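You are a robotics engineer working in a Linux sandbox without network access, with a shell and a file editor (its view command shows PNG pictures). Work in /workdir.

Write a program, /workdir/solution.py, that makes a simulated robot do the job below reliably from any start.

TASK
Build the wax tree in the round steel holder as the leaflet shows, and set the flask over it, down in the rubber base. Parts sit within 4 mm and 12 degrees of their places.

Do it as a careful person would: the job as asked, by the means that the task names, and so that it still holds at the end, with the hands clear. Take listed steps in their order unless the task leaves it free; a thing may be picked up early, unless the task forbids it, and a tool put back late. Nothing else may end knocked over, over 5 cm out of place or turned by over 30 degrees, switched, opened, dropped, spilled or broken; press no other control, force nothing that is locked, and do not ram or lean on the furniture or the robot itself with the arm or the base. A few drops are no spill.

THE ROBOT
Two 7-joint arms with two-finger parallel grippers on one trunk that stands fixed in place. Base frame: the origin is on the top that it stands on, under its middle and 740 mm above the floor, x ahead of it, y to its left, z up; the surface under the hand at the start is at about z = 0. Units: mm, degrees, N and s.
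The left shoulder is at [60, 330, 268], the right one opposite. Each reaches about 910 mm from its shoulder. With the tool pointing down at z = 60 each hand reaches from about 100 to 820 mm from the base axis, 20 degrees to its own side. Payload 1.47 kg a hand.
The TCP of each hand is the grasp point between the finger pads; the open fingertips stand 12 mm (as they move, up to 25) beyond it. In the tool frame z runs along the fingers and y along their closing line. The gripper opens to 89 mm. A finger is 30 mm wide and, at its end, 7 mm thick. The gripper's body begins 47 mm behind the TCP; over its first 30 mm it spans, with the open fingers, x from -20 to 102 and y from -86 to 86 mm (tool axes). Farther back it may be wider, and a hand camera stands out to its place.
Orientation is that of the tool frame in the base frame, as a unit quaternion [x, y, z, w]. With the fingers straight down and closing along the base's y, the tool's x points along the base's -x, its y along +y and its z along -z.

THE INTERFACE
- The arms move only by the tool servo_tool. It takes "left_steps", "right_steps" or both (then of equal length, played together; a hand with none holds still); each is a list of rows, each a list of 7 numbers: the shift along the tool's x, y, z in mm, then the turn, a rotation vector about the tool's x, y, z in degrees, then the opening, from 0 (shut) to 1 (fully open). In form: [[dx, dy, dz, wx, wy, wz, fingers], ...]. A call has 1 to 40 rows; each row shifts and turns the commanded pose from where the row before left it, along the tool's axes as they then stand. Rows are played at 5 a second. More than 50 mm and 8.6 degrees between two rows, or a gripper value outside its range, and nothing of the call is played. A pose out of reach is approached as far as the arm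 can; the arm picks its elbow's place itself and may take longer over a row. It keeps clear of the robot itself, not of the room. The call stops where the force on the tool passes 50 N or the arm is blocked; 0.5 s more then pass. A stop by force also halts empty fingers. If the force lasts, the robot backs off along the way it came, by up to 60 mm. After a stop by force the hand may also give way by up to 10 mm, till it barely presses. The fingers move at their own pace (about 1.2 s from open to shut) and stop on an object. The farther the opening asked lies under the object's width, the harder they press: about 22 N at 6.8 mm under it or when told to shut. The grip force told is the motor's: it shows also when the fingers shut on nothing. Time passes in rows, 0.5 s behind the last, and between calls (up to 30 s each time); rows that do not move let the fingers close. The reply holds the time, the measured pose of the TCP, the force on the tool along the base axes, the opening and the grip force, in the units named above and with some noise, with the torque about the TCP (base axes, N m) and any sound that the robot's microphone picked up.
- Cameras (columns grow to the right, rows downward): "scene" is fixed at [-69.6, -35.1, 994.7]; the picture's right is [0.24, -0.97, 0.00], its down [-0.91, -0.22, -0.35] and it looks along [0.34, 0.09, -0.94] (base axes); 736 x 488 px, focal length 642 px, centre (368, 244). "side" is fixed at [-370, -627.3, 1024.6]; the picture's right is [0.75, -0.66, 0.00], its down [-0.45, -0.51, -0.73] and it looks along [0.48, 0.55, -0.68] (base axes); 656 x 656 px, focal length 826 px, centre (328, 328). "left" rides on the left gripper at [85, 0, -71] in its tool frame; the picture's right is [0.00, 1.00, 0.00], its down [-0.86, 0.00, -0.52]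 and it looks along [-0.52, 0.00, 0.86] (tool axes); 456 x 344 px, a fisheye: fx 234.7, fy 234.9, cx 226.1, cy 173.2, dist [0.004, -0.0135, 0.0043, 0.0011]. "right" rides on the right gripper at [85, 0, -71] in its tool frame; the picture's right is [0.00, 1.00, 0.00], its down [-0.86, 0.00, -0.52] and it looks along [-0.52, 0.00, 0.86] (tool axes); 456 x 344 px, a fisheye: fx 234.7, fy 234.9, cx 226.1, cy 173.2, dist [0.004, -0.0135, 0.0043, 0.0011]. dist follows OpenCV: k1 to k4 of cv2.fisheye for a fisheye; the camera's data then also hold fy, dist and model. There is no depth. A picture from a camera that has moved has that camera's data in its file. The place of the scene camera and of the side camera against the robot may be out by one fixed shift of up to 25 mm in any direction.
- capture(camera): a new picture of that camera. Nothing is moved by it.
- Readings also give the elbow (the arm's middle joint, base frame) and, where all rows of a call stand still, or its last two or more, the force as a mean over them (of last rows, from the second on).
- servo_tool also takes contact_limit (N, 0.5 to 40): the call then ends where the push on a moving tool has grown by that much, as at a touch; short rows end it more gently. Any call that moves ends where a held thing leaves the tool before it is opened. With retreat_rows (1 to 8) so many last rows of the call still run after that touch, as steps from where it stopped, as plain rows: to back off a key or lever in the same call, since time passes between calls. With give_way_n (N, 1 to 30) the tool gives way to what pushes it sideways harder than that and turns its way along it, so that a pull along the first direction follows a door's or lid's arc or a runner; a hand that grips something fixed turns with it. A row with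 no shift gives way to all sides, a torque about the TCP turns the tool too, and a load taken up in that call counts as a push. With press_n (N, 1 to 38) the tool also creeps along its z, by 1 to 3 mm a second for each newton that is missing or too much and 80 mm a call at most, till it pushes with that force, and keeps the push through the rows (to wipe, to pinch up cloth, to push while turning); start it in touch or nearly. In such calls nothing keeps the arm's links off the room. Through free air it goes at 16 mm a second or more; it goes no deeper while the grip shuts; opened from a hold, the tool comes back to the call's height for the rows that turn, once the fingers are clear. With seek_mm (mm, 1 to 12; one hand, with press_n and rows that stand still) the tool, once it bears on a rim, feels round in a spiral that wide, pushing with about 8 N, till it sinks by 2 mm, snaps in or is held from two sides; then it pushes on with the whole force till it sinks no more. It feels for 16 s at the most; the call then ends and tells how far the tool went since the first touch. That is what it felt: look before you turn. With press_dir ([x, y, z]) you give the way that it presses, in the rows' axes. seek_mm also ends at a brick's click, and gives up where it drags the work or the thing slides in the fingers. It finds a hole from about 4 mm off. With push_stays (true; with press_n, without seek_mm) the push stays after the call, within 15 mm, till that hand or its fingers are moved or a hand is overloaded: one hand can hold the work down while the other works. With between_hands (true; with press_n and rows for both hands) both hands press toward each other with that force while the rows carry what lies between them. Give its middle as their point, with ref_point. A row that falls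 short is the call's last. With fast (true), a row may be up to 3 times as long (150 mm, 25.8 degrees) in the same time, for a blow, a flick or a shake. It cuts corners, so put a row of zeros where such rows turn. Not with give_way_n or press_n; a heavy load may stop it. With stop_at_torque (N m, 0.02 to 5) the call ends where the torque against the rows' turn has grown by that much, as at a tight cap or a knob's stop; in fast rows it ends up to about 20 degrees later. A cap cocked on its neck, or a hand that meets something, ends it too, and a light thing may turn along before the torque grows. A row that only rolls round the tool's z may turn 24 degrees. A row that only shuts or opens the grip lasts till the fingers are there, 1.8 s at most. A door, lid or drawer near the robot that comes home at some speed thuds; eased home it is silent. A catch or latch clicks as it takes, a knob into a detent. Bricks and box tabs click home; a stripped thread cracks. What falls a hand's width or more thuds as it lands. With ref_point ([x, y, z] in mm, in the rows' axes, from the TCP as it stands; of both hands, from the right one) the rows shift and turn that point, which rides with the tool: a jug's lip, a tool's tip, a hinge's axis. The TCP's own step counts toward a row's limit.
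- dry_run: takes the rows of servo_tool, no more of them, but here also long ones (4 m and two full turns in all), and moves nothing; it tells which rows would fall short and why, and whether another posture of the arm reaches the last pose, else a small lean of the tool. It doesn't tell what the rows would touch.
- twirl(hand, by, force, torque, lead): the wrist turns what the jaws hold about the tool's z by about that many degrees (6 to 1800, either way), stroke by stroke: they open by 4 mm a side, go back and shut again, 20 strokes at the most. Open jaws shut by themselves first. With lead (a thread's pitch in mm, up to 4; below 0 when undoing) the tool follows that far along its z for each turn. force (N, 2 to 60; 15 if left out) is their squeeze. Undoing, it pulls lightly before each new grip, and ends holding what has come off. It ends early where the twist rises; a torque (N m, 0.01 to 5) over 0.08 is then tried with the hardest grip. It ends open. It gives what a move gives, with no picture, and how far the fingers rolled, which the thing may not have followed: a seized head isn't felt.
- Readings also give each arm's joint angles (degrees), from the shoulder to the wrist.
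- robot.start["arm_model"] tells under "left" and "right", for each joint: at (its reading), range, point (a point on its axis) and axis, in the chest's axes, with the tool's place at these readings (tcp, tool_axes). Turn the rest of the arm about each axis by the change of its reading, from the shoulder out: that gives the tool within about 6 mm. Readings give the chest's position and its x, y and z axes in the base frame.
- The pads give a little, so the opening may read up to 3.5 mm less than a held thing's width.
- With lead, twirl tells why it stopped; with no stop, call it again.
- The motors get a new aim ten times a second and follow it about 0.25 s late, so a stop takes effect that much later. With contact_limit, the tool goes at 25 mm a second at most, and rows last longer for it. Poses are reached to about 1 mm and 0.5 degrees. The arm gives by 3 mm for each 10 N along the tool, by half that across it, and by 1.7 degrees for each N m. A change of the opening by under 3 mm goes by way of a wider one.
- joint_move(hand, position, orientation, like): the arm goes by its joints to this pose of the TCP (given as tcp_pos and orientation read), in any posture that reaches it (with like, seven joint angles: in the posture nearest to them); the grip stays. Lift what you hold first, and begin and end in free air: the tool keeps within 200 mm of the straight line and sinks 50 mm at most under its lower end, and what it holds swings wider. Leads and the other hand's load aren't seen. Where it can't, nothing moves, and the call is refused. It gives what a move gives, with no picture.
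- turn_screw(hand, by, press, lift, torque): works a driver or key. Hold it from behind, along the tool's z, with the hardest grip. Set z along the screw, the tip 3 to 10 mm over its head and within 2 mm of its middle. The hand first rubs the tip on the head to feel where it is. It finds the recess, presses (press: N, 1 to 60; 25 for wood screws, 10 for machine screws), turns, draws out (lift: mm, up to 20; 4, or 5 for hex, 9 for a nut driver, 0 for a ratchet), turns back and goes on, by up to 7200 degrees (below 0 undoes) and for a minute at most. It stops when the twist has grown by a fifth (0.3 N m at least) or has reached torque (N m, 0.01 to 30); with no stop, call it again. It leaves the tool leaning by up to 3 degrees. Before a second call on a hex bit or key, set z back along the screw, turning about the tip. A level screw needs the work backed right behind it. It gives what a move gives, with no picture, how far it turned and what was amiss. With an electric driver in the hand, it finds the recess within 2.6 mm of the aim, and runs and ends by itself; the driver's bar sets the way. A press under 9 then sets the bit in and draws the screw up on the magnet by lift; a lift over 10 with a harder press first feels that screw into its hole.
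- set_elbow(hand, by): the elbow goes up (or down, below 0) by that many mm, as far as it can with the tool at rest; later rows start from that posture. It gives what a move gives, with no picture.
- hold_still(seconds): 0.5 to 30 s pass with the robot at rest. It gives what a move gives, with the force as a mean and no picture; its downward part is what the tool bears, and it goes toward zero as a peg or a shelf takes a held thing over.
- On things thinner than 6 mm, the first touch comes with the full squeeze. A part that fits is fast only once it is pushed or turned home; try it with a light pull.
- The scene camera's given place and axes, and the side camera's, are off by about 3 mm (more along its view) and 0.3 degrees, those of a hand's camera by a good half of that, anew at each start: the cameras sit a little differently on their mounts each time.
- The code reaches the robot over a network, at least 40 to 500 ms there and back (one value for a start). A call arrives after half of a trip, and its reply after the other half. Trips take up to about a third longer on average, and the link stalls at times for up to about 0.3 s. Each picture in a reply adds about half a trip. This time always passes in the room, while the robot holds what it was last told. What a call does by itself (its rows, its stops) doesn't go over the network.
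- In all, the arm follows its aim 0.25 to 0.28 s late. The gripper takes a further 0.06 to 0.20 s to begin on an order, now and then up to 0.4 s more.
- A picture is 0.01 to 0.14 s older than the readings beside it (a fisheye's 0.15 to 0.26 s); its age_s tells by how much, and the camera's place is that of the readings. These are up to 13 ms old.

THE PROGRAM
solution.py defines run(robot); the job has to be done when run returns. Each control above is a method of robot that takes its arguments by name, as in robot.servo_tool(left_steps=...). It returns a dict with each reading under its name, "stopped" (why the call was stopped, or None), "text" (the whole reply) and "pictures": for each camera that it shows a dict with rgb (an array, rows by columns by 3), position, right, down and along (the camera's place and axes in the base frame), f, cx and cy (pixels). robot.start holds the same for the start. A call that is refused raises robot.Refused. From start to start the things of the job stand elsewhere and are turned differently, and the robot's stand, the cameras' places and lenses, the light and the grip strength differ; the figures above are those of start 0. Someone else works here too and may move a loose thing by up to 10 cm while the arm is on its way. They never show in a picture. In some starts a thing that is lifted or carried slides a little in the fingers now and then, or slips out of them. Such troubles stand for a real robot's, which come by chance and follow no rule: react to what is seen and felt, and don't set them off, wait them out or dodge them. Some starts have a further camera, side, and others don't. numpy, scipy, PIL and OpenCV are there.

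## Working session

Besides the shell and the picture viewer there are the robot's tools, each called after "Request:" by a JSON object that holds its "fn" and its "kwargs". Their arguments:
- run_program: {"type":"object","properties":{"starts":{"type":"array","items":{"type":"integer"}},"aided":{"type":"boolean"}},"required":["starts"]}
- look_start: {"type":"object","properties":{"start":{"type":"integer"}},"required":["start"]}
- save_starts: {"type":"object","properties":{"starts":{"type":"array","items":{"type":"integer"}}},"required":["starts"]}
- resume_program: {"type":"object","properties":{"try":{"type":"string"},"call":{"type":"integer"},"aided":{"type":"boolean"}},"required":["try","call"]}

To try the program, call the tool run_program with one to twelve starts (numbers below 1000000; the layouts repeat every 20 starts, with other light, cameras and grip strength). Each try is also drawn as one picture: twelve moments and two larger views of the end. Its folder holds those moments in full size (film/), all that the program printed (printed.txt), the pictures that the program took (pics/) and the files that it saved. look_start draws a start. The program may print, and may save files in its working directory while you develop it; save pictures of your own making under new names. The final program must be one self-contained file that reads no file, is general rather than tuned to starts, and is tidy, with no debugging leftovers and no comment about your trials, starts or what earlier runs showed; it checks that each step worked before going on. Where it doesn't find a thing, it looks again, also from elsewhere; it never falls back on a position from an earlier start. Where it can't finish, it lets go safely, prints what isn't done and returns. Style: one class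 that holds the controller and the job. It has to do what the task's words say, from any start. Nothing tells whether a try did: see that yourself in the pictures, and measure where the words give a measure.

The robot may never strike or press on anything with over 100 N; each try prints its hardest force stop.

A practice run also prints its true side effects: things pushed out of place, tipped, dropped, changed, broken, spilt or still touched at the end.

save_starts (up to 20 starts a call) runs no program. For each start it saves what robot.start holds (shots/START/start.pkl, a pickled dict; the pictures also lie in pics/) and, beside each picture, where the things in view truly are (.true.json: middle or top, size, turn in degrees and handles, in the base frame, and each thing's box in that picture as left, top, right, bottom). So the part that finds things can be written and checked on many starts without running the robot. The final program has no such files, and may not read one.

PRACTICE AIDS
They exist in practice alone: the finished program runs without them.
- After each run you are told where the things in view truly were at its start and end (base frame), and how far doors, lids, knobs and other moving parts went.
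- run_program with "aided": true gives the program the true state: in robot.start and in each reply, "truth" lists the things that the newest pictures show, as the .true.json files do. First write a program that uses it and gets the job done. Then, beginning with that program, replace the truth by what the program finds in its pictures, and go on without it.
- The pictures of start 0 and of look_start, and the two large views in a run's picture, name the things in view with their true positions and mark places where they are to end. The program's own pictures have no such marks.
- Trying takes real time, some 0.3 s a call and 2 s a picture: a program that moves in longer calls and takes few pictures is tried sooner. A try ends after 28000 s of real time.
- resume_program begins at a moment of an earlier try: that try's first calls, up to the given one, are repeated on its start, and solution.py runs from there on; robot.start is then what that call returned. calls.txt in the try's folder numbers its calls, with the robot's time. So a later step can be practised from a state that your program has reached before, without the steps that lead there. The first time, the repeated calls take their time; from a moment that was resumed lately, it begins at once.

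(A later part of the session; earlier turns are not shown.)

```bash
cd /workdir; cat src/3_vision.py src/4_motion.py
```

```text
# ---------------------------------------------------------------- pictures

# The colours of the things as ratios to the colour of the mat.
COLOURS = {"red": (1.05, 0.35, 0.37), "purple": (0.76, 0.45, 0.95), "blue": (0.41, 0.72, 1.08),
           "olive": (0.56, 0.49, 0.37), "black": (0.43, 0.35, 0.41), "wood": (1.4, 0.95, 0.78)}
# Places of the cameras for an overview of the mat, with the hand's yaw and tilt.
STATIONS = {"right": [(370, -20, 330, 180, -10), (440, -70, 270, 180, -15), (440, -260, 270, 150, -15),
                      (290, -270, 270, 180, 0), (230, -130, 270, 180, 5)],
            "left": [(230, 110, 270, 180, 5), (300, 300, 270, 180, 5), (340, 400, 270, -140, -10),
                     (440, 320, 270, -170, -15), (440, 120, 270, 180, -15), (400, 200, 400, -150, -10)]}


def given_camera(picture):
    u, _, vt = np.linalg.svd(np.array([picture["right"], picture["down"], picture["along"]]).T)
    return pose(u @ vt, picture["position"])


def make_view(picture, hand, camera, screens):
    """A picture with its camera; screens are the poses and boxes of the hands that may hide things."""
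    rgb = np.asarray(picture["rgb"], np.float32)
    smooth = cv2.GaussianBlur(rgb, (0, 0), 2)[::4, ::4].reshape(-1, 3)
    smooth = smooth[smooth.min(1) > 25]
    green = smooth[:, 1] ** 2 / (smooth[:, 0] * smooth[:, 2])
    mat = np.median(smooth[green > np.percentile(green, 80)], axis=0)
    return SimpleNamespace(
        hand=hand, screens=screens, camera=camera, maps={}, open=None,
        focal=np.array([picture["f"], picture["fy"]]), dist=tuple(picture["dist"]),
        centre=np.array([picture["cx"], picture["cy"]]), colour=(rgb / mat).astype(np.float32))


def seen_from(view, T):
    """The same view in the frame to which T leads."""
    screens = [(T @ S, boxes) for S, boxes in view.screens]
    return SimpleNamespace(**vars(view) | {"camera": T @ view.camera, "screens": screens})


def behind(view, T, boxes):
    """The same view without what these boxes hide."""
    return SimpleNamespace(**vars(view) | {"screens": [*view.screens, (T, boxes)], "open": None})


def stretch(view, t):
    (k1, k2, k3, k4), s = view.dist, t * t
    return 1 + s * (k1 + s * (k2 + s * (k3 + s * k4)))


def project(view, points):
    P = (points - view.camera[:3, 3]) @ view.camera[:3, :3]
    r = np.hypot(P[..., :1], P[..., 1:2]) + 1e-9
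    t = np.minimum(np.arctan2(r, P[..., 2:]), 1.5)
    return view.centre + view.focal * P[..., :2] * (t * stretch(view, t) / r)


def sight_lines(view, pixels):
    xy = (np.asarray(pixels, float) - view.centre) / view.focal
    t = d = norm(xy, axis=-1, keepdims=True) + 1e-9
    for _ in range(5):
        t = d / stretch(view, t)
    return np.concatenate([xy / d * np.sin(t), np.cos(t)], -1) @ view.camera[:3, :3].T


def at_height(view, pixel, z):
    eye, line = view.camera[:3, 3], sight_lines(view, pixel)
    return eye + line * (z - eye[2]) / min(line[2], -0.05)


def sample(image, pixels, how=cv2.INTER_LINEAR):
    pixels = np.asarray(pixels, np.float32)
    return cv2.remap(image, pixels[..., 0], pixels[..., 1], how)


def in_sight(view, points, screens=()):
    """Which points lie inside the picture with no hand before them."""
    pixels = project(view, points)
    seen = ((pixels > 4) & (pixels < np.array(view.colour.shape[1::-1]) - 5)).all(1)
    seen &= norm(pixels - view.centre, axis=1) < 228
    for T, boxes in (*view.screens, *screens):
        eye = (view.camera[:3, 3] - T[:3, 3]) @ T[:3, :3]
        lines = T[:3, :3].T @ (points - view.camera[:3, 3]).T + 1e-9
        low, high = (boxes - eye).transpose(1, 2, 0)[..., None] / lines[:, None]
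        enter, leave = np.minimum(low, high).max(0), np.maximum(low, high).min(0)
        seen &= ~((enter < leave) & (enter > 0) & (enter < 1)).any(0)
    return seen


def open_area(view):
    """The pixels that show the table rather than a hand."""
    if view.open is None:
        height, width = view.colour.shape[:2]
        pixels = np.stack(np.meshgrid(np.arange(2, width, 4), np.arange(2, height, 4)), -1)
        lines = sight_lines(view, pixels.reshape(-1, 2))
        far = view.camera[:3, 3] + lines * view.camera[2, 3] / np.maximum(-lines[:, 2:], 0.2)
        seen = in_sight(view, far).reshape(pixels.shape[:2]).astype(np.uint8)
        view.open = cv2.resize(cv2.erode(seen, np.ones((3, 3))), (width, height)) > 0
    return view.open


def silhouette(model, pixels, margin):
    """The model's area in four times the picture's fineness, its corner, and the hulls' borders."""
    corner = np.floor(pixels.min(0)) - margin
    width, height = (np.ceil(pixels.max(0)) + margin + 1 - corner).astype(int)
    mask, borders = np.zeros((4 * height, 4 * width), np.uint8), []
    fine = np.round(((pixels - corner) * 4 + 1.5) * 16).astype(np.int32)
    for hull in model.hulls:
        borders.append(hull[cv2.convexHull(fine[hull], returnPoints=False)[:, 0]])
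        cv2.fillConvexPoly(mask, fine[borders[-1]], 1, cv2.LINE_8, 4)
    return mask, corner, borders


def outline(view, model, T):
    """Model points on the visible outline, and the outward direction in the picture at each."""
    pixels = project(view, apply(T, model.points))
    mask, corner, borders = silhouette(model, pixels, 4)
    a = np.concatenate(borders + model.rims)
    b = np.concatenate([np.append(k[1:], k[0]) for k in borders + model.rims])
    sides = pixels[b] - pixels[a]
    lengths = norm(sides, axis=1) + 1e-9
    way = np.concatenate([[0], np.cumsum(lengths)])
    stops = np.arange(0.75, way[-1], 1.5)
    k = np.searchsorted(way, stops) - 1
    share = ((stops - way[k]) / lengths[k])[:, None]
    normals = sides[k, ::-1] * [1, -1] / lengths[k, None]
    outer = np.ones(len(k), bool)
    for out in (0.6, 2):
        probe = (pixels[a[k]] + sides[k] * share + out * normals - corner) * 4 + 2
        outer &= mask[probe[:, 1].astype(int), probe[:, 0].astype(int)] == 0
    outer |= k >= sum(map(len, borders))
    points = (model.points[a[k]] * (1 - share) + model.points[b[k]] * share)[outer]
    seen = in_sight(view, apply(T, points))
    return points[seen], normals[outer][seen]


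def edge_offsets(view, pixels, normals, reach, colour):
    """How far along each normal the picture shows the thing's edge, and how clearly."""
    s = np.arange(-reach - 2, reach + 2.1, 0.5)
    profiles = sample(view.colour, pixels[:, None] + s[:, None] * normals[:, None], cv2.INTER_CUBIC)
    slopes = 2 * gaussian_filter1d(profiles, 1.2, axis=1, order=1)
    if colour in COLOURS:
        contrast = profiles[:, -4:].mean(1) - COLOURS[colour]
        slope = np.einsum("nsc,nc->ns", slopes, contrast) / (norm(contrast, axis=1)[:, None] + 0.15)
    else:
        slope = norm(slopes, axis=2)
    k = (slope * np.exp(-0.5 * (s / reach) ** 2))[:, 4:-4].argmax(1) + 4
    rows = np.arange(len(k))
    for _ in range(2):
        k += (slope[rows, k + 1] > slope[rows, k]).astype(int) - (slope[rows, k - 1] > slope[rows, k])
    before, peak, after = slope[rows, k - 1], slope[rows, k], slope[rows, k + 1]
    bend = np.minimum(before - 2 * peak + after, -1e-6)
    return s[k] + 0.5 * np.clip(0.5 * (before - after) / bend, -1, 1), np.clip(peak / 0.1, 0, 1) ** 2


def edge_equations(view, thing, reach):
    """Linear equations for a shift and turn of the thing and of the camera, from its edges."""
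    model = SHAPES[thing.kind]
    points, normals = outline(view, model, thing.T)
    if len(points) < 12:
        return None
    P = apply(thing.T, points)
    pixels = project(view, P)
    offsets, weights = edge_offsets(view, pixels, normals, reach, model.colour)
    G = ((project(view, P + 0.1 * np.eye(3)[:, None]) - pixels) * normals).sum(2).T / 0.1
    by_thing = np.hstack([G, np.radians(np.cross(P - apply(thing.T, model.middle), G))])
    G, P = G @ view.camera[:3, :3], apply(inv(view.camera), P)
    return by_thing, -np.hstack([G, np.radians(np.cross(P, G))]), offsets, weights


def fit(things, views, slacks, reaches=(3, 2, 1.5, 1.5), cameras=()):
    """Moves the things, each within its slack, so that their outlines meet the pictures' edges.

    The mounts of the named cameras are fitted too; their corrections are returned.
    """
    slack = np.concatenate([*slacks, *[[1.5] * 3 + [0.2] * 3] * len(cameras)])
    moved, mounts = np.zeros(len(slack)), {hand: np.eye(4) for hand in cameras}
    for reach in reaches:
        blocks = []
        for (k, thing), view in itertools.product(enumerate(things), views):
            equations = edge_equations(view, thing, reach)
            if equations:
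                J = np.zeros((len(equations[2]), len(slack) // 6, 6))
                J[:, k] = equations[0]
                if view.hand in cameras:
                    J[:, len(things) + cameras.index(view.hand)] = equations[1]
                blocks.append((J.reshape(len(J), -1), *equations[2:]))
        if not blocks:
            break
        J, offsets, weights = map(np.concatenate, zip(*blocks))
        step = np.zeros(len(slack))
        for _ in range(4):
            w = weights / (1 + ((offsets - J @ step) / (reach / 3)) ** 2) / (reach / 2) ** 2
            step = np.linalg.solve(J.T * w @ J + np.diag(slack ** -2.0),
                                   J.T @ (w * offsets) - moved / slack ** 2)
        moved += step
        steps = step.reshape(-1, 2, 3)
        for thing, (shift, spin) in zip(things, steps):
            middle = apply(thing.T, SHAPES[thing.kind].middle)
            thing.T = pose(turn(spin), middle + shift) @ shifted(thing.T, -middle)
        for hand, (shift, spin) in zip(cameras, steps[len(things):]):
            mounts[hand] = mounts[hand] @ pose(turn(spin), shift)
            for view in views:
                if view.hand == hand:
                    view.camera = view.camera @ pose(turn(spin), shift)
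    return mounts


def agreement(views, thing):
    """The share of the thing's outline that lies on clear edges."""
    found = [e for e in (edge_equations(view, thing, 1.5) for view in views) if e]
    return np.mean([np.mean(e[3] * np.exp(-e[2] ** 2)) for e in found] or [0])


def colour_map(view, colour):
    """For each pixel how far it shows the colour, from 0 to 1."""
    if not view.maps:
        red, green, blue = cv2.split(np.log(cv2.GaussianBlur(view.colour, (0, 0), 0.6) + 0.06))
        yellow = 0.585 * (red - green) - 0.81 * (blue - green)
        pink = 0.81 * (red - green) + 0.585 * (blue - green)
        olive, dark = (cv2.morphologyEx(cv2.GaussianBlur(m, (0, 0), 0.5), cv2.MORPH_TOPHAT,
                                        np.ones((19, 19))) for m in (np.maximum(yellow, -0.02), -blue))
        warm = ((yellow > 0.25) & (pink > 0.12) & (green > -1.5)).astype(np.uint8)
        warm = cv2.dilate(cv2.erode(warm, np.ones((3, 3))), np.ones((9, 9)))
        neutral = (0.2 - abs(yellow)) / 0.08
        tests = {
            "olive": [(olive - 0.025) / 0.07, (dark - 0.05) / 0.2, (0.3 - 0.24 * warm - pink) / 0.06,
                      (green + 2.1) / 0.4],
            "red": [(pink - 0.28) / 0.2, yellow / 0.15, (red + 1.8) / 0.3],
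            "purple": [(pink - 0.28) / 0.2, -yellow / 0.1, (blue + 1.6) / 0.3],
            "blue": [(-yellow - 0.1) / 0.2, (0.3 - pink) / 0.2, (blue + 1.6) / 0.3],
            "wood": [(yellow - 0.15) / 0.1, (pink - 0.03) / 0.08, (0.45 - pink) / 0.1],
            "black": [(pink - 0.03) / 0.1, (-0.2 - green) / 0.2, (0.4 - pink) / 0.1],
            "steel": [np.maximum(pink - 0.1, blue / 3 - 0.15) / 0.08, neutral, (green + 0.6) / 0.3],
            "grey": [pink / 0.06, neutral, (0.2 - green) / 0.3]}
        view.maps = {name: np.clip(np.min(test, axis=0), 0, 1).astype(np.float32)
                     for name, test in tests.items()}
    return view.maps[colour]


def find_circles(views, radius, z):
    """The likeliest centres of a level circle of edges."""
    grid = np.stack(np.meshgrid(np.arange(-20.0, 700, 2.5), np.arange(-480.0, 600, 2.5), [z]), -1)[:, :, 0]
    dy, dx = np.mgrid[-30:31, -30:31] * 2.5
    ring = np.exp(-0.5 * ((np.hypot(dx, dy) - radius) / 2.5) ** 2)
    ring, twice = ring / ring.sum(), 2 * np.arctan2(dy, dx)
    sums = np.zeros((3, *grid.shape[:2]))
    for view in views:
        pixels = project(view, grid)
        image = cv2.GaussianBlur(sample(np.log(view.colour + 0.1), pixels), (0, 0), 0.8)
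        valid = sample(open_area(view).astype(np.float32), pixels) > 0.99
        valid &= norm(grid - view.camera[:3, 3], axis=2) < 2.5 * (view.camera[2, 3] - z)
        gy, gx = np.gradient(image, axis=(0, 1))
        xx, xy, yy = (np.einsum("ijc,ijc->ij", a, b) for a, b in ((gx, gx), (gx, gy), (gy, gy)))
        sums += valid * np.array([xx - yy, 2 * xy, xx + yy + 0.003]) / (xx + yy + 0.003)
    votes = cv2.filter2D(sums[0], -1, ring * np.cos(twice)) + cv2.filter2D(sums[1], -1, ring * np.sin(twice))
    votes /= cv2.filter2D(sums[2], -1, ring) + 0.7
    peaks = (votes == cv2.dilate(votes, np.ones((15, 15)))) & (votes > 0.1)
    return grid[peaks][np.argsort(-votes[peaks])[:5]] * [1, 1, 0]


def likeness(view, kind, T, search=1):
    """How well a thing's area and its colour in the picture agree, and the pose where they do best."""
    model = SHAPES[kind]
    mask, corner, _ = silhouette(model, project(view, apply(T, model.points)), 4)
    area = cv2.resize(mask.astype(np.float32), None, fx=0.25, fy=0.25, interpolation=cv2.INTER_AREA)
    around = cv2.dilate((area > 0.2).astype(np.float32), np.ones((3, 3)), iterations=3)
    area = cv2.GaussianBlur(area, (0, 0), 0.8)
    size = np.array(area.shape[::-1]) + 2 * search
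    window = cv2.warpAffine(colour_map(view, model.colour), np.c_[np.eye(2), search - corner], size)
    both = cv2.matchTemplate(window, area, cv2.TM_CCORR)
    score = 2 * both / (cv2.matchTemplate(window ** 2, around, cv2.TM_CCORR) + (area ** 2).sum())
    _, best, _, at = cv2.minMaxLoc(score)
    middle = apply(T, model.middle)
    return best, shifted(T, at_height(view, project(view, middle) + at - search, middle[2]) - middle)


def covered(view, things, margin=0):
    """The pixels on which the things appear."""
    mask = np.zeros(view.colour.shape[:2], np.uint8)
    for thing in things:
        model = SHAPES[thing.kind]
        pixels = np.round(project(view, apply(thing.T, model.points))).astype(np.int32)
        for hull in model.hulls:
            cv2.fillConvexPoly(mask, cv2.convexHull(pixels[hull]), 1)
    return cv2.dilate(mask, np.ones((2 * margin + 1,) * 2)) > 0


class Setback(Exception):
    """A step did not work out; the job looks again and tries once more."""


class WaxTreeJob:
    # ------------------------------------------------------------ state and readings

    def __init__(self, robot):
        self.robot = robot
        self.readings = robot.start
        self.aim = {hand: self.tool(hand) for hand in HANDS}
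        self.jaws = {hand: min(self.opening(hand), 89) for hand in HANDS}
        self.load = {hand: None for hand in HANDS}
        self.mount = {hand: inv(self.tool(hand)) @ given_camera(robot.start["pictures"][hand])
                      for hand in HANDS}
        self.things, self.tree, self.failed = [], {}, []
        self.holder, self.floor = np.array([290.0, -20, 0]), 145
        self.random = np.random.default_rng(0)
        self.furnish(None)

    def tool(self, hand):
        R = Rotation.from_quat(self.readings[hand + "_orientation"]).as_matrix()
        return pose(R, self.readings[hand + "_tcp_pos"])

    def joints(self, hand):
        return np.array(self.readings[hand + "_joint angles"], float)

    def opening(self, hand):
        return self.readings[hand + "_gripper_width"]

    # ------------------------------------------------------------ free room

    def furnish(self, holder):
        """Sets up what stands fixed; until the holder is found, at its nearest possible place."""
        x, y = (225, -85) if holder is None else holder[:2]
        self.walls = np.array([x + 400, y + 555])
        slope = np.linspace(0, 1, 36)[:, None] * [165, 0, 262]
        edge = np.outer(np.arange(y - 760, y + (400 if holder is None else 245), 9.0), Y)
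        leaflets = (edge[:, None] + slope).reshape(-1, 3) + (x + 183) * X
        side = 50 if holder is None else y
        neighbour = box_skin((x - 150, side - 560, 0), (x + 190, side - 345, 85), 10)
        mast = [turned_skin([(47, 0), (47, 100)], 6), box_skin((-110, -28, 98), (74, 28, 122), 6),
                turned_skin([(26, 120), (26, 900)], 20)]
        self.fixed = np.concatenate([leaflets, neighbour, *mast])
        self.survey_room()

    def room_without(self, thing):
        return np.concatenate([self.fixed, *(skin_of(t) for t in self.things if t is not thing)])

    def survey_room(self):
        """Gathers the points that the arms must keep clear of."""
        self.room = self.room_without(None)
        self.tall = cKDTree(self.room[self.room[:, 2] > 48])

    def arm_gaps(self, hand, q, other):
        """The spare room of an arm in each posture, with the other arm in the given one."""
        C = forward(hand, q)[1]
        arm = (LINK > 0) & (LINK < 6)
        room = self.tall.query(C[:, arm], distance_upper_bound=120)[0]
        room = np.minimum(room, C[:, arm, 2] - 45) - RADIUS[arm]
        walls = (self.walls - C[:, LINK > 0, :2]).min(2) - RADIUS[LINK > 0]
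        i, j = np.nonzero((LINK - LINK[:, None] > 2) & (LINK[:, None] < 4))
        itself = norm(C[:, i] - C[:, j], axis=2) - RADIUS[i] - RADIUS[j]
        D = forward(OTHER[hand], other)[1][0]
        apart = norm(C[:, 5:, None] - D, axis=3) - RADIUS[5:, None] - RADIUS - 30 * (LINK > 0)
        return np.min([room.min(1) - 8, walls.min(1), itself.min(1), apart.min((1, 2))], axis=0)

    @staticmethod
    def hand_gaps(T, boxes, points):
        """The spare room of boxes that ride on a tool pose, against points and the table."""
        tips = apply(T, corners(boxes))
        low, high = tips.min((0, 1)) - 25, tips.max((0, 1)) + 25
        near = points[((points > low) & (points < high)).all(1)]
        return np.minimum(box_gaps(boxes, apply(inv(T), near)), tips[..., 2].min(1))

    def postures(self, hand, T, other=PARKED):
        """The free postures for a tool pose and what each costs, the best first."""
        q = inverse(hand, T)
        cost = 0.1 * (np.maximum(0, abs(q - EASY) - EASY_SPAN) ** 2).sum(1)
        cost += abs(q) @ [0.1, 0, 0.2, 0, 0.3, 0, 0] + 0.3 * abs(q - self.joints(hand)).max(1)
        q, cost = q[cost < 400], cost[cost < 400]
        if not len(q):
            return q, cost
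        gap = self.arm_gaps(hand, q, other)
        cost += 3 * np.maximum(0, 25 - gap)
        order = [k for k in np.argsort(cost) if gap[k] > 0]
        return q[order], cost[order]

    @staticmethod
    def posture_near(hand, T, like):
        q = inverse(hand, T, spare=2)
        if len(q):
            best = q[norm(q - like, axis=1).argmin()]
            return best if abs(best - like).max() < 45 else None
        return None

    # ------------------------------------------------------------ long moves

    def carried_boxes(self, hand):
        boxes, load = hand_boxes(self.opening(hand)), self.load[hand]
        if load is None:
            return boxes
        P = apply(load.T, SHAPES[load.kind].skin)
        return np.concatenate([boxes, [[P.min(0), P.max(0)]]])

    def leg_gaps(self, hand, q):
        """For each posture the room to spare for the arm, for the hand, and above the floor height."""
        boxes, tools = self.carried_boxes(hand), forward(hand, q)[0]
        by_hand = [self.hand_gaps(T, boxes, self.room).min() - 20 for T in tools]
        height = [apply(T, corners(boxes))[..., 2].min() - self.floor for T in tools]
        return np.array([self.arm_gaps(hand, q, self.joints(OTHER[hand])), by_hand, height])

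    def leg_is_free(self, hand, a, b):
        """Whether the straight way between two postures has room; less is asked close to its ends."""
        C = forward(hand, np.linspace(a, b, 9))[1]
        length = norm(np.diff(C, axis=0), axis=2).max(1).sum()
        gaps = self.leg_gaps(hand, np.linspace(a, b, int(length / 18) + 3))
        way = np.linspace(0, length, gaps.shape[1]) / 10
        wanted = np.minimum(gaps[:, :1] - 2 + way, gaps[:, -1:] - 2 + way[::-1])
        return bool((gaps >= np.minimum(wanted, 0)).all())

    def route(self, hand, goal):
        """Postures that lead freely from the present one to the goal, or None."""
        start = self.joints(hand)
        if self.leg_is_free(hand, start, goal):
            return [goal]
        nodes = [PARKED]
        for q, lift in itertools.product((start, goal, (start + goal) / 2), (50, 130, 240)):
            nodes.append(self.posture_near(hand, shifted(forward(hand, q)[0][0], lift * Z), q))
        nodes = [q for q in nodes if q is not None]
        nodes += [nodes[k % len(nodes)] + self.random.normal(0, 18, 7) for k in range(24)]
        nodes = np.clip(nodes, LOW + 5, HIGH - 5)
        nodes = np.vstack([start, goal, nodes[(self.leg_gaps(hand, nodes) > 0).all(0)]])
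        steps = abs(nodes[:, None] - nodes)
        cost, checked = steps.max(2) + 0.2 * steps.sum(2) + 45, set()
        cost[0, 1] = cost[1, 0] = np.inf
        while len(checked) < 60:
            before = dijkstra(cost, indices=1, return_predecessors=True)[1]
            if before[0] < 0:
                break
            path = [0]
            while path[-1] != 1:
                path.append(before[path[-1]])
            for a, b in set(zip(path, path[1:])) - checked:
                checked.add((a, b))
                if not self.leg_is_free(hand, nodes[a], nodes[b]):
                    cost[a, b] = cost[b, a] = np.inf
                    break
            else:
                return list(nodes[path[1:]])
        return None

    def swing(self, hand, a, b):
        """One leg by the joints, halved until the tool keeps close to its straight line."""
        T = forward(hand, np.linspace(a, b, 13))[0]
        P = T[:, :3, 3]
        bow = norm(P - np.linspace(P[0], P[-1], 13), axis=1).max()
        if bow > 150 or P[:, 2].min() < min(P[0, 2], P[-1, 2]) - 35:
            self.swing(hand, a, (a + b) / 2)
            self.swing(hand, (a + b) / 2, b)
            return
        try:
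            self.readings = self.robot.joint_move(
                hand=hand, position=P[-1].tolist(), like=b.tolist(),
                orientation=Rotation.from_matrix(T[-1, :3, :3]).as_quat().tolist())
        except self.robot.Refused as refusal:
            raise Setback(f"the {hand} arm refused a move: {refusal}")
        self.aim[hand] = T[-1]
        if self.readings["stopped"]:
            self.aim[hand] = self.tool(hand)
            raise Setback(f"the {hand} arm was stopped on its way")

    def travel(self, hand, goal, then=()):
        """Goes to a posture. The other arm makes way for it and for the postures to follow."""
        other = OTHER[hand]
        room = self.arm_gaps(hand, np.array([goal, *then]), self.joints(other)).min()
        way = self.route(hand, goal) if room > 0 or self.is_parked(other) else None
        if way is None and not self.is_parked(other):
            self.park(other)
            way = self.route(hand, goal)
        if way is None:
            raise Setback(f"no free way for the {hand} arm")
        for q in way:
            self.swing(hand, self.joints(hand), q)

    def is_parked(self, hand):
        return abs(self.joints(hand) - PARKED).max() < 3

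    def park(self, hand):
        if not self.is_parked(hand):
            way = self.route(hand, PARKED)
            if way is None:
                raise Setback(f"no free way to park the {hand} arm")
            for q in way:
                self.swing(hand, self.joints(hand), q)

    # ------------------------------------------------------------ short moves

    def rows(self, hand, start, T, step):
        spin, shift = turn_vector(start[:3, :3].T @ T[:3, :3]), T[:3, 3] - start[:3, 3]
        n = int(min(36, max(1, np.ceil(norm(shift) / step), np.ceil(norm(spin) / 8))))
        return [[*((start[:3, :3] @ turn(spin * k / n)).T @ shift / n).tolist(),
                 *(spin / n).tolist(), float(self.jaws[hand] / 89)] for k in range(n)]

    def slide(self, hand, T, step=20, still=0, **options):
        """A straight move; tells whether it was stopped on the way."""
        rows = self.rows(hand, self.aim[hand], T, step)
        rows += [[0] * 6 + rows[-1][6:]] * still
        self.readings = self.robot.servo_tool(**{hand + "_steps": rows}, **options)
        stopped = bool(self.readings["stopped"])
        astray = norm(self.tool(hand)[:3, 3] - T[:3, 3]) > 3
        self.aim[hand] = self.tool(hand) if stopped or astray else T
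        return stopped

    def steer(self, hand, T, point):
        """A careful straight move, corrected for where a point of the tool frame has come to be."""
        if self.slide(hand, T, step=10, contact_limit=4):
            return True
        for _ in range(3):
            error = apply(T, point) - apply(self.tool(hand), point)
            if norm(error[:2]) > 0.6:
                self.slide(hand, shifted(self.aim[hand], error * [0.5, 0.5, 0]))
        return False

    def set_jaws(self, hand, opening, still=1):
        self.jaws[hand] = float(np.clip(opening, 0, 89))
        self.slide(hand, self.aim[hand], still=still)
```

```bash
cd /workdir; cat src/5_stock.py src/6_look.py
```

```text
    # ------------------------------------------------------------ finding the things

    def all_of(self, kind):
        return [thing for thing in self.things if thing.kind == kind]

    def forget(self, thing):
        self.things = [other for other in self.things if other is not thing]

    def on_table(self, place):
        """Whether a place belongs to this job, rather than to the leaflet or the job next door."""
        x, y = place[:2] - self.holder[:2]
        robot = min(norm(place[:2] - foot) - radius for *foot, radius in FOOTPRINTS)
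        return robot > 0 and -345 < y < 560 and -50 < place[0] and x < (235 if y < 230 else 400)

    def ground(self, kind, place):
        """The height of what a thing at this place stands on."""
        for thing in self.things:
            x, y, _ = apply(inv(thing.T), place)
            if thing.kind in ("rack", "block") and kind not in ROUND and kind != "rack":
                if (np.abs([x, y]) < SHAPES[thing.kind].points.max(0)[:2]).all():
                    return 14.2
            elif thing.kind == "base" and kind not in ROUND and np.hypot(x, y) < 50:
                return thing.T[2, 3] + 5
        return 4 if kind != "holder" and norm(place[:2] - self.holder[:2]) < 55 else 0

    def resting(self, kind, R, place):
        """The pose of a thing that rests in this attitude with its middle over the place."""
        model, ground = SHAPES[kind], self.ground(kind, place)
        in_hole = kind == "band" and R[2, 2] > 0.9 and ground > 10
        height = (6.3 if in_hole else ground) - (model.points @ R[2]).min()
        return pose(R, [*(place - R @ model.middle)[:2], height])

    def sightings(self, thing, views):
        """The nearest few views that show the thing unhidden."""
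        model = SHAPES[thing.kind]
        points, middle = apply(thing.T, model.skin[::len(model.skin) // 40]), middle_of(thing)
        share, reach = (0.55, 520) if model.size > 50 else (0.85, 400)
        flasks = [(flask.T, np.array([[(-47, -47, 0), (47, 47, 130)]]))
                  for flask in self.all_of("flask") if thing.kind != "flask"]
        ranked = [(norm(view.camera[:3, 3] - middle), in_sight(view, points, flasks).mean(), view)
                  for view in views]
        ranked = sorted((r for r in ranked if r[0] < reach and r[1] > share), key=lambda r: r[0] / r[1] ** 2)
        return [view for _, _, view in ranked[:4]]

    def settle(self, thing, views):
        """Fits a thing to the views that show it, and scores how well it agrees with them."""
        views = self.sightings(thing, views)
        if not views:
            return
        if not thing.leans:
            fit([thing], views, [FLAT], (6, 4, 3, 2, 1.5) if SHAPES[thing.kind].size > 50 else (4, 2.5, 1.5))
        if thing.leans or (thing.T[2, 2] < 0.7 and self.touches(thing)
                           and likeness(views[0], thing.kind, thing.T, 3)[0] > 0.5):
            self.fit_leaning(thing, views[:3] + thing.views)
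        thing.score = np.mean([likeness(view, thing.kind, thing.T)[0] for view in views[:3]])

    def touches(self, thing):
        skin = skin_of(thing)
        others = [skin_of(other) for other in self.things if other is not thing
                  and norm(middle_of(other) - middle_of(thing)) < SHAPES[other.kind].size + 30]
        if not others:
            return False
        others = np.concatenate(others)
        others = others[others[:, 2] > skin[:, 2].min() + 2, :2]
        return len(others) > 0 and cKDTree(others).query(skin[:, :2])[0].min() < 1.5

    def fit_leaning(self, thing, views):
        """Fits a part that may rest on another, starting from several attitudes."""
        middle = SHAPES[thing.kind].middle
        starts = [thing.T]
        if not thing.leans:
            starts += [shifted(thing.T @ pose(turn(lean), middle) @ pose(p=-middle), 5 * Z)
                       for lean in (0 * X, 22 * X, -22 * X, 22 * Z, -22 * Z)]
        trials = [new_thing(thing.kind, likeness(views[0], thing.kind, T, 6)[1]) for T in starts]
        for trial in trials:
            fit([trial], views, [FREE], (3, 2, 1.5, 1.5))
        best = max(trials, key=lambda trial: agreement(views, trial))
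        if thing.leans or agreement(views, best) > agreement(views, thing) + 0.03:
            thing.T, thing.leans = best.T, True

    def guess(self, view, pixel, colour, views):
        """The thing that best explains a patch of colour."""
        trials = []
        for kind, model in SHAPES.items():
            if model.colour != colour or kind == "block":
                continue
            stances = [(0, model.period)] * (kind != "signet")
            stances += [(LYING[kind], 360 if model.period else 180)] if kind in LYING else []
            for lean, span in stances:
                place = at_height(view, pixel, 5 if lean else model.middle[2])
                search = int(min(20, 3 + 80 * model.size / norm(place - view.camera[:3, 3])))
                poses = [self.resting(kind, rz(yaw) @ rx(lean), place) for yaw in np.arange(0, span + 1, 14.4)]
                score, T = max((likeness(view, kind, T, search) for T in poses), key=lambda r: r[0])
                T = self.resting(kind, T[:3, :3], apply(T, model.middle))
                trials.append((score - 0.06 * (lean > 0 and kind != "signet"), kind, T))
        found = []
        for score, kind, T in sorted(trials, key=lambda r: -r[0])[:3]:
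            if score > max(0.5, max(r[0] for r in trials) - 0.15):
                found.append(new_thing(kind, likeness(view, kind, T, 4)[1]))
                self.settle(found[-1], views)
        return max(found, key=lambda t: t.score + 0.04 * t.T[2, 2], default=None)

    def admit(self, thing, confirmed):
        """Adds a newly seen thing; where that makes one too many, the least certain one goes."""
        same_colour = [t for t in self.things if SHAPES[t.kind].colour == SHAPES[thing.kind].colour]
        if not self.on_table(middle_of(thing)) or any(
                norm(middle_of(t) - middle_of(thing)) < 10 for t in same_colour):
            return False
        self.things.append(thing)
        confirmed.append(thing)
        held = sum(load is not None and load.kind == thing.kind for load in self.load.values())
        if len(self.all_of(thing.kind)) + held > COUNTS[thing.kind]:
            def certainty(t):
                if any(t is c for c in confirmed):
                    return t.score
                return 0.5 + norm(middle_of(t) - middle_of(thing)) / 4000
            self.forget(min((t for t in self.all_of(thing.kind) if not t.fixed), key=certainty))
        return True

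    def find_round(self, kind, views):
        trials = [new_thing(kind, pose(p=place)) for place in find_circles(views, *ROUND[kind])]
        for trial in trials:
            self.settle(trial, views)
        trials = [t for t in trials if t.score > 0.5 and (kind == "holder" or self.on_table(t.T[:3, 3]))]
        if trials:
            self.things.append(max(trials, key=lambda t: t.score + agreement(self.sightings(t, views), t)))

    def patches(self, view, colour, centre, radius):
        """Patches of a colour that no known thing explains, each with its distance from the camera."""
        known = [t for t in self.things if SHAPES[t.kind].colour == colour
                 or (colour == "olive" and t.kind in ("flask", "runner"))]
        mask = (colour_map(view, colour) > 0.5) & open_area(view) & ~covered(view, known, 3)
        mask = cv2.morphologyEx(mask.astype(np.uint8), cv2.MORPH_CLOSE, np.ones((3, 3)))
        _, _, stats, pixels = cv2.connectedComponentsWithStats(mask)
        for area, pixel in zip(stats[1:, 4], pixels[1:]):
            place = at_height(view, pixel, 12)
            distance = norm(place - view.camera[:3, 3])
            large = area * (distance / view.focal[0]) ** 2 > (4000 if colour == "wood" else 45)
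            if large and distance < 430 and self.on_table(place) and norm((place - centre)[:2]) < radius:
                yield distance, pixel

    def take_stock(self, views, centre=np.zeros(3), radius=np.inf):
        """Checks the loose things round a place against the views, and adds those that are new."""
        confirmed = []
        for thing in [t for t in self.things if not t.fixed]:
            near = norm((middle_of(thing) - centre)[:2]) < radius + SHAPES[thing.kind].size
            if near and self.sightings(thing, views):
                self.settle(thing, views)
                if thing.score < 0.5:
                    self.forget(thing)
                confirmed.append(thing)
        for kind in ("flask", "base"):
            if not self.all_of(kind) and not any(t and t.kind == kind for t in self.load.values()):
                self.find_round(kind, views)
        for colour in ("wood", "red", "purple", "blue", "olive"):
            seeds = [(*patch, view) for view in views for patch in self.patches(view, colour, centre, radius)]
            for _, pixel, view in sorted(seeds, key=lambda seed: seed[0]):
                known = [t for t in self.things if SHAPES[t.kind].colour == colour and t.kind != "block"]
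                if not any(norm(project(view, middle_of(t)) - pixel) < 9 for t in known):
                    thing = self.guess(view, pixel, colour, views)
                    if thing and thing.score > 0.55:
                        self.admit(thing, confirmed)
        self.survey_room()
    # ------------------------------------------------------------ looking

    def view(self, hand):
        picture = self.robot.capture(camera=hand)["pictures"][hand]
        screens = [(self.tool(h), hand_boxes(self.opening(h))[:9 if h == hand else None]) for h in HANDS]
        return make_view(picture, hand, self.tool(hand) @ self.mount[hand], screens)

    def look(self, hand):
        self.readings = self.robot.hold_still(seconds=0.5)
        return self.view(hand)

    def aimed(self, hand, point, distance, yaw, tilt, off=20):
        """The tool pose whose camera sees a point at this distance, `off` degrees from the fingers' way."""
        R = tool_axes(yaw, tilt)
        return pose(R, point - R @ (distance * ry(-off) @ Z + self.mount[hand][:3, 3]))

    def viewpoint(self, hand, T):
        """The best posture for a picture and its cost, which is infinite where there is none."""
        if self.hand_gaps(T, hand_boxes(89), self.room).min() > 15:
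            for q, cost in zip(*self.postures(hand, T)):
                return q, cost
        return None, np.inf

    def look_from(self, hand, poses):
        """The views from those of the tool poses that the arm can reach."""
        views = []
        for T in poses:
            q = self.viewpoint(hand, T)[0]
            if q is not None:
                with contextlib.suppress(Setback):
                    self.travel(hand, q)
                    if self.jaws[hand] < 89:
                        self.set_jaws(hand, 89)
                    views.append(self.look(hand))
        return views

    def look_round(self, point, count, distance=180):
        """Views of a point from clearly different sides, by whichever hand gets there more easily."""
        options, views, turned = [], [], self.random.uniform(0, 45)
        for hand, yaw, tilt in itertools.product(HANDS, np.arange(turned, 360, 45), (10, -15)):
            T = self.aimed(hand, point, distance, yaw, tilt)
            cost = self.viewpoint(hand, T)[1] + 40 * self.is_parked(hand) + 40 * (tilt < 0)
            options.append((cost, hand, T))
        for cost, hand, T in sorted(options, key=lambda option: option[0]):
            eye = (T @ self.mount[hand])[:3, 3]
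            if cost < np.inf and len(views) < count and all(
                    angle(eye - point, view.camera[:3, 3] - point) > 33 for view in views):
                views += self.look_from(hand, [T])
        return views

    def overview(self, hand, stations):
        return self.look_from(hand, [self.aimed(hand, np.array(s[:3], float), 0, *s[3:]) for s in stations])

    def find_holder(self):
        views = []
        for hand, stations in itertools.product(("right", "left"), (slice(0, 2), slice(2, 5))):
            views += self.overview(hand, STATIONS[hand][stations])
            self.find_round("holder", views)
            if self.things:
                self.tree["holder"] = holder = self.things[0]
                holder.fixed, self.holder = True, holder.T[:3, 3]
                self.things.append(new_thing("block", pose(p=self.holder + BLOCK_PLACE), fixed=True))
                self.furnish(self.holder)
                return views
        raise Setback("the holder is not to be seen")

    def calibrate(self, views):
        """Corrects the mounts of both cameras from views of the holder and the things near it."""
        holder = self.tree["holder"]
        near = [t for t in self.things if not t.fixed and not t.leans and t.score > 0.7
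                and t.kind not in ("flask", "rack") and norm(middle_of(t) - self.holder) < 200]
        for things, reaches in (([holder], (5, 3, 2)), ([holder, *near], (3, 2, 1.5, 1.5))):
            for hand, change in fit(things, views, [FLAT] * len(things), reaches, HANDS).items():
                self.mount[hand] = self.mount[hand] @ change
        self.holder = holder.T[:3, 3]

    def survey(self):
        """Finds the holder and the parts, and calibrates the hands' cameras on them."""
        self.park("left")
        views = self.find_holder() + self.overview("right", STATIONS["right"][2:])
        views += self.overview("left", STATIONS["left"])
        self.take_stock(views)
        self.floor, close = 60, []
        for hand, side in (("left", -1), ("right", 1)):
            close += self.look_from(hand, [
                self.aimed(hand, self.holder + 5 * Z, 185, side * yaw, tilt, off) for yaw, tilt, off in
                ((-90, -20, 20), (-90, 25, 15), (180, 0, 15), (90, -20, 20), (90, 25, 15))])
        self.calibrate(close)
        self.take_stock(close, self.holder, 130)
        self.search()

    def missing(self):
        held = [load.kind for load in self.load.values() if load]
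        return [kind for kind, count in COUNTS.items()
                if kind != "rack" and len(self.all_of(kind)) + held.count(kind) < count]

    def search(self, *places):
        """Looks for what is missing: round the given places and the holder, then all over the mat."""
        for place in (*places, self.holder + 20 * Z):
            if self.missing():
                self.take_stock(self.look_round(place, 3, 230), place, 250)
        for y, x in itertools.product((20, 200, 380, 500, -160, -300), (420, 260, 110)):
            if self.missing():
                place = np.array([x, y, 0.0])
                self.take_stock(self.look_round(place, 1, 260), place, 250)

    def examine(self, thing):
        """Finds a thing anew from close by, from several sides."""
        place = middle_of(thing)
        views = self.look_round(place, 3, 150 + SHAPES[thing.kind].size * 2)
        self.forget(thing)
        self.take_stock(views, place, 60)
        for other in self.things:
            if other.leans and norm(middle_of(other) - place) < 40:
                other.views = views

    def refit(self, name, view):
        """Follows a part of the tree that has shifted or turned a little, with the rings on it."""
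        part = self.tree[name]
        before = part.T
        fit([part], [view], [SEATED], (3, 2, 1.5))
        for seat in SEATS:
            if seat.on == name and seat.radius and seat.name in self.tree:
                ring = self.tree[seat.name]
                ring.T = part.T @ inv(before) @ ring.T
        self.survey_room()

    def gauge(self, hand, views):
        """Fits the held part to the views; tells how far its foot lies from where it was believed."""
        load, back = self.load[hand], inv(self.tool(hand))
        views = [seen_from(view, back) for view in views]
        trial = new_thing(load.kind, load.T)
        fit([trial], views, [HELD], (4, 3, 2, 1.5, 1.5))
        moved = norm(trial.T[:3, 3] - load.T[:3, 3])
        load.score = agreement(views, trial)
        if len(views) > 1:
            load.T = trial.T
        return moved

    def show(self, hand):
        """Measures the grip with both cameras."""
        self.park(OTHER[hand])
        self.travel(hand, SHOWN)
        self.gauge(hand, [self.look(hand), self.view(OTHER[hand])])
```

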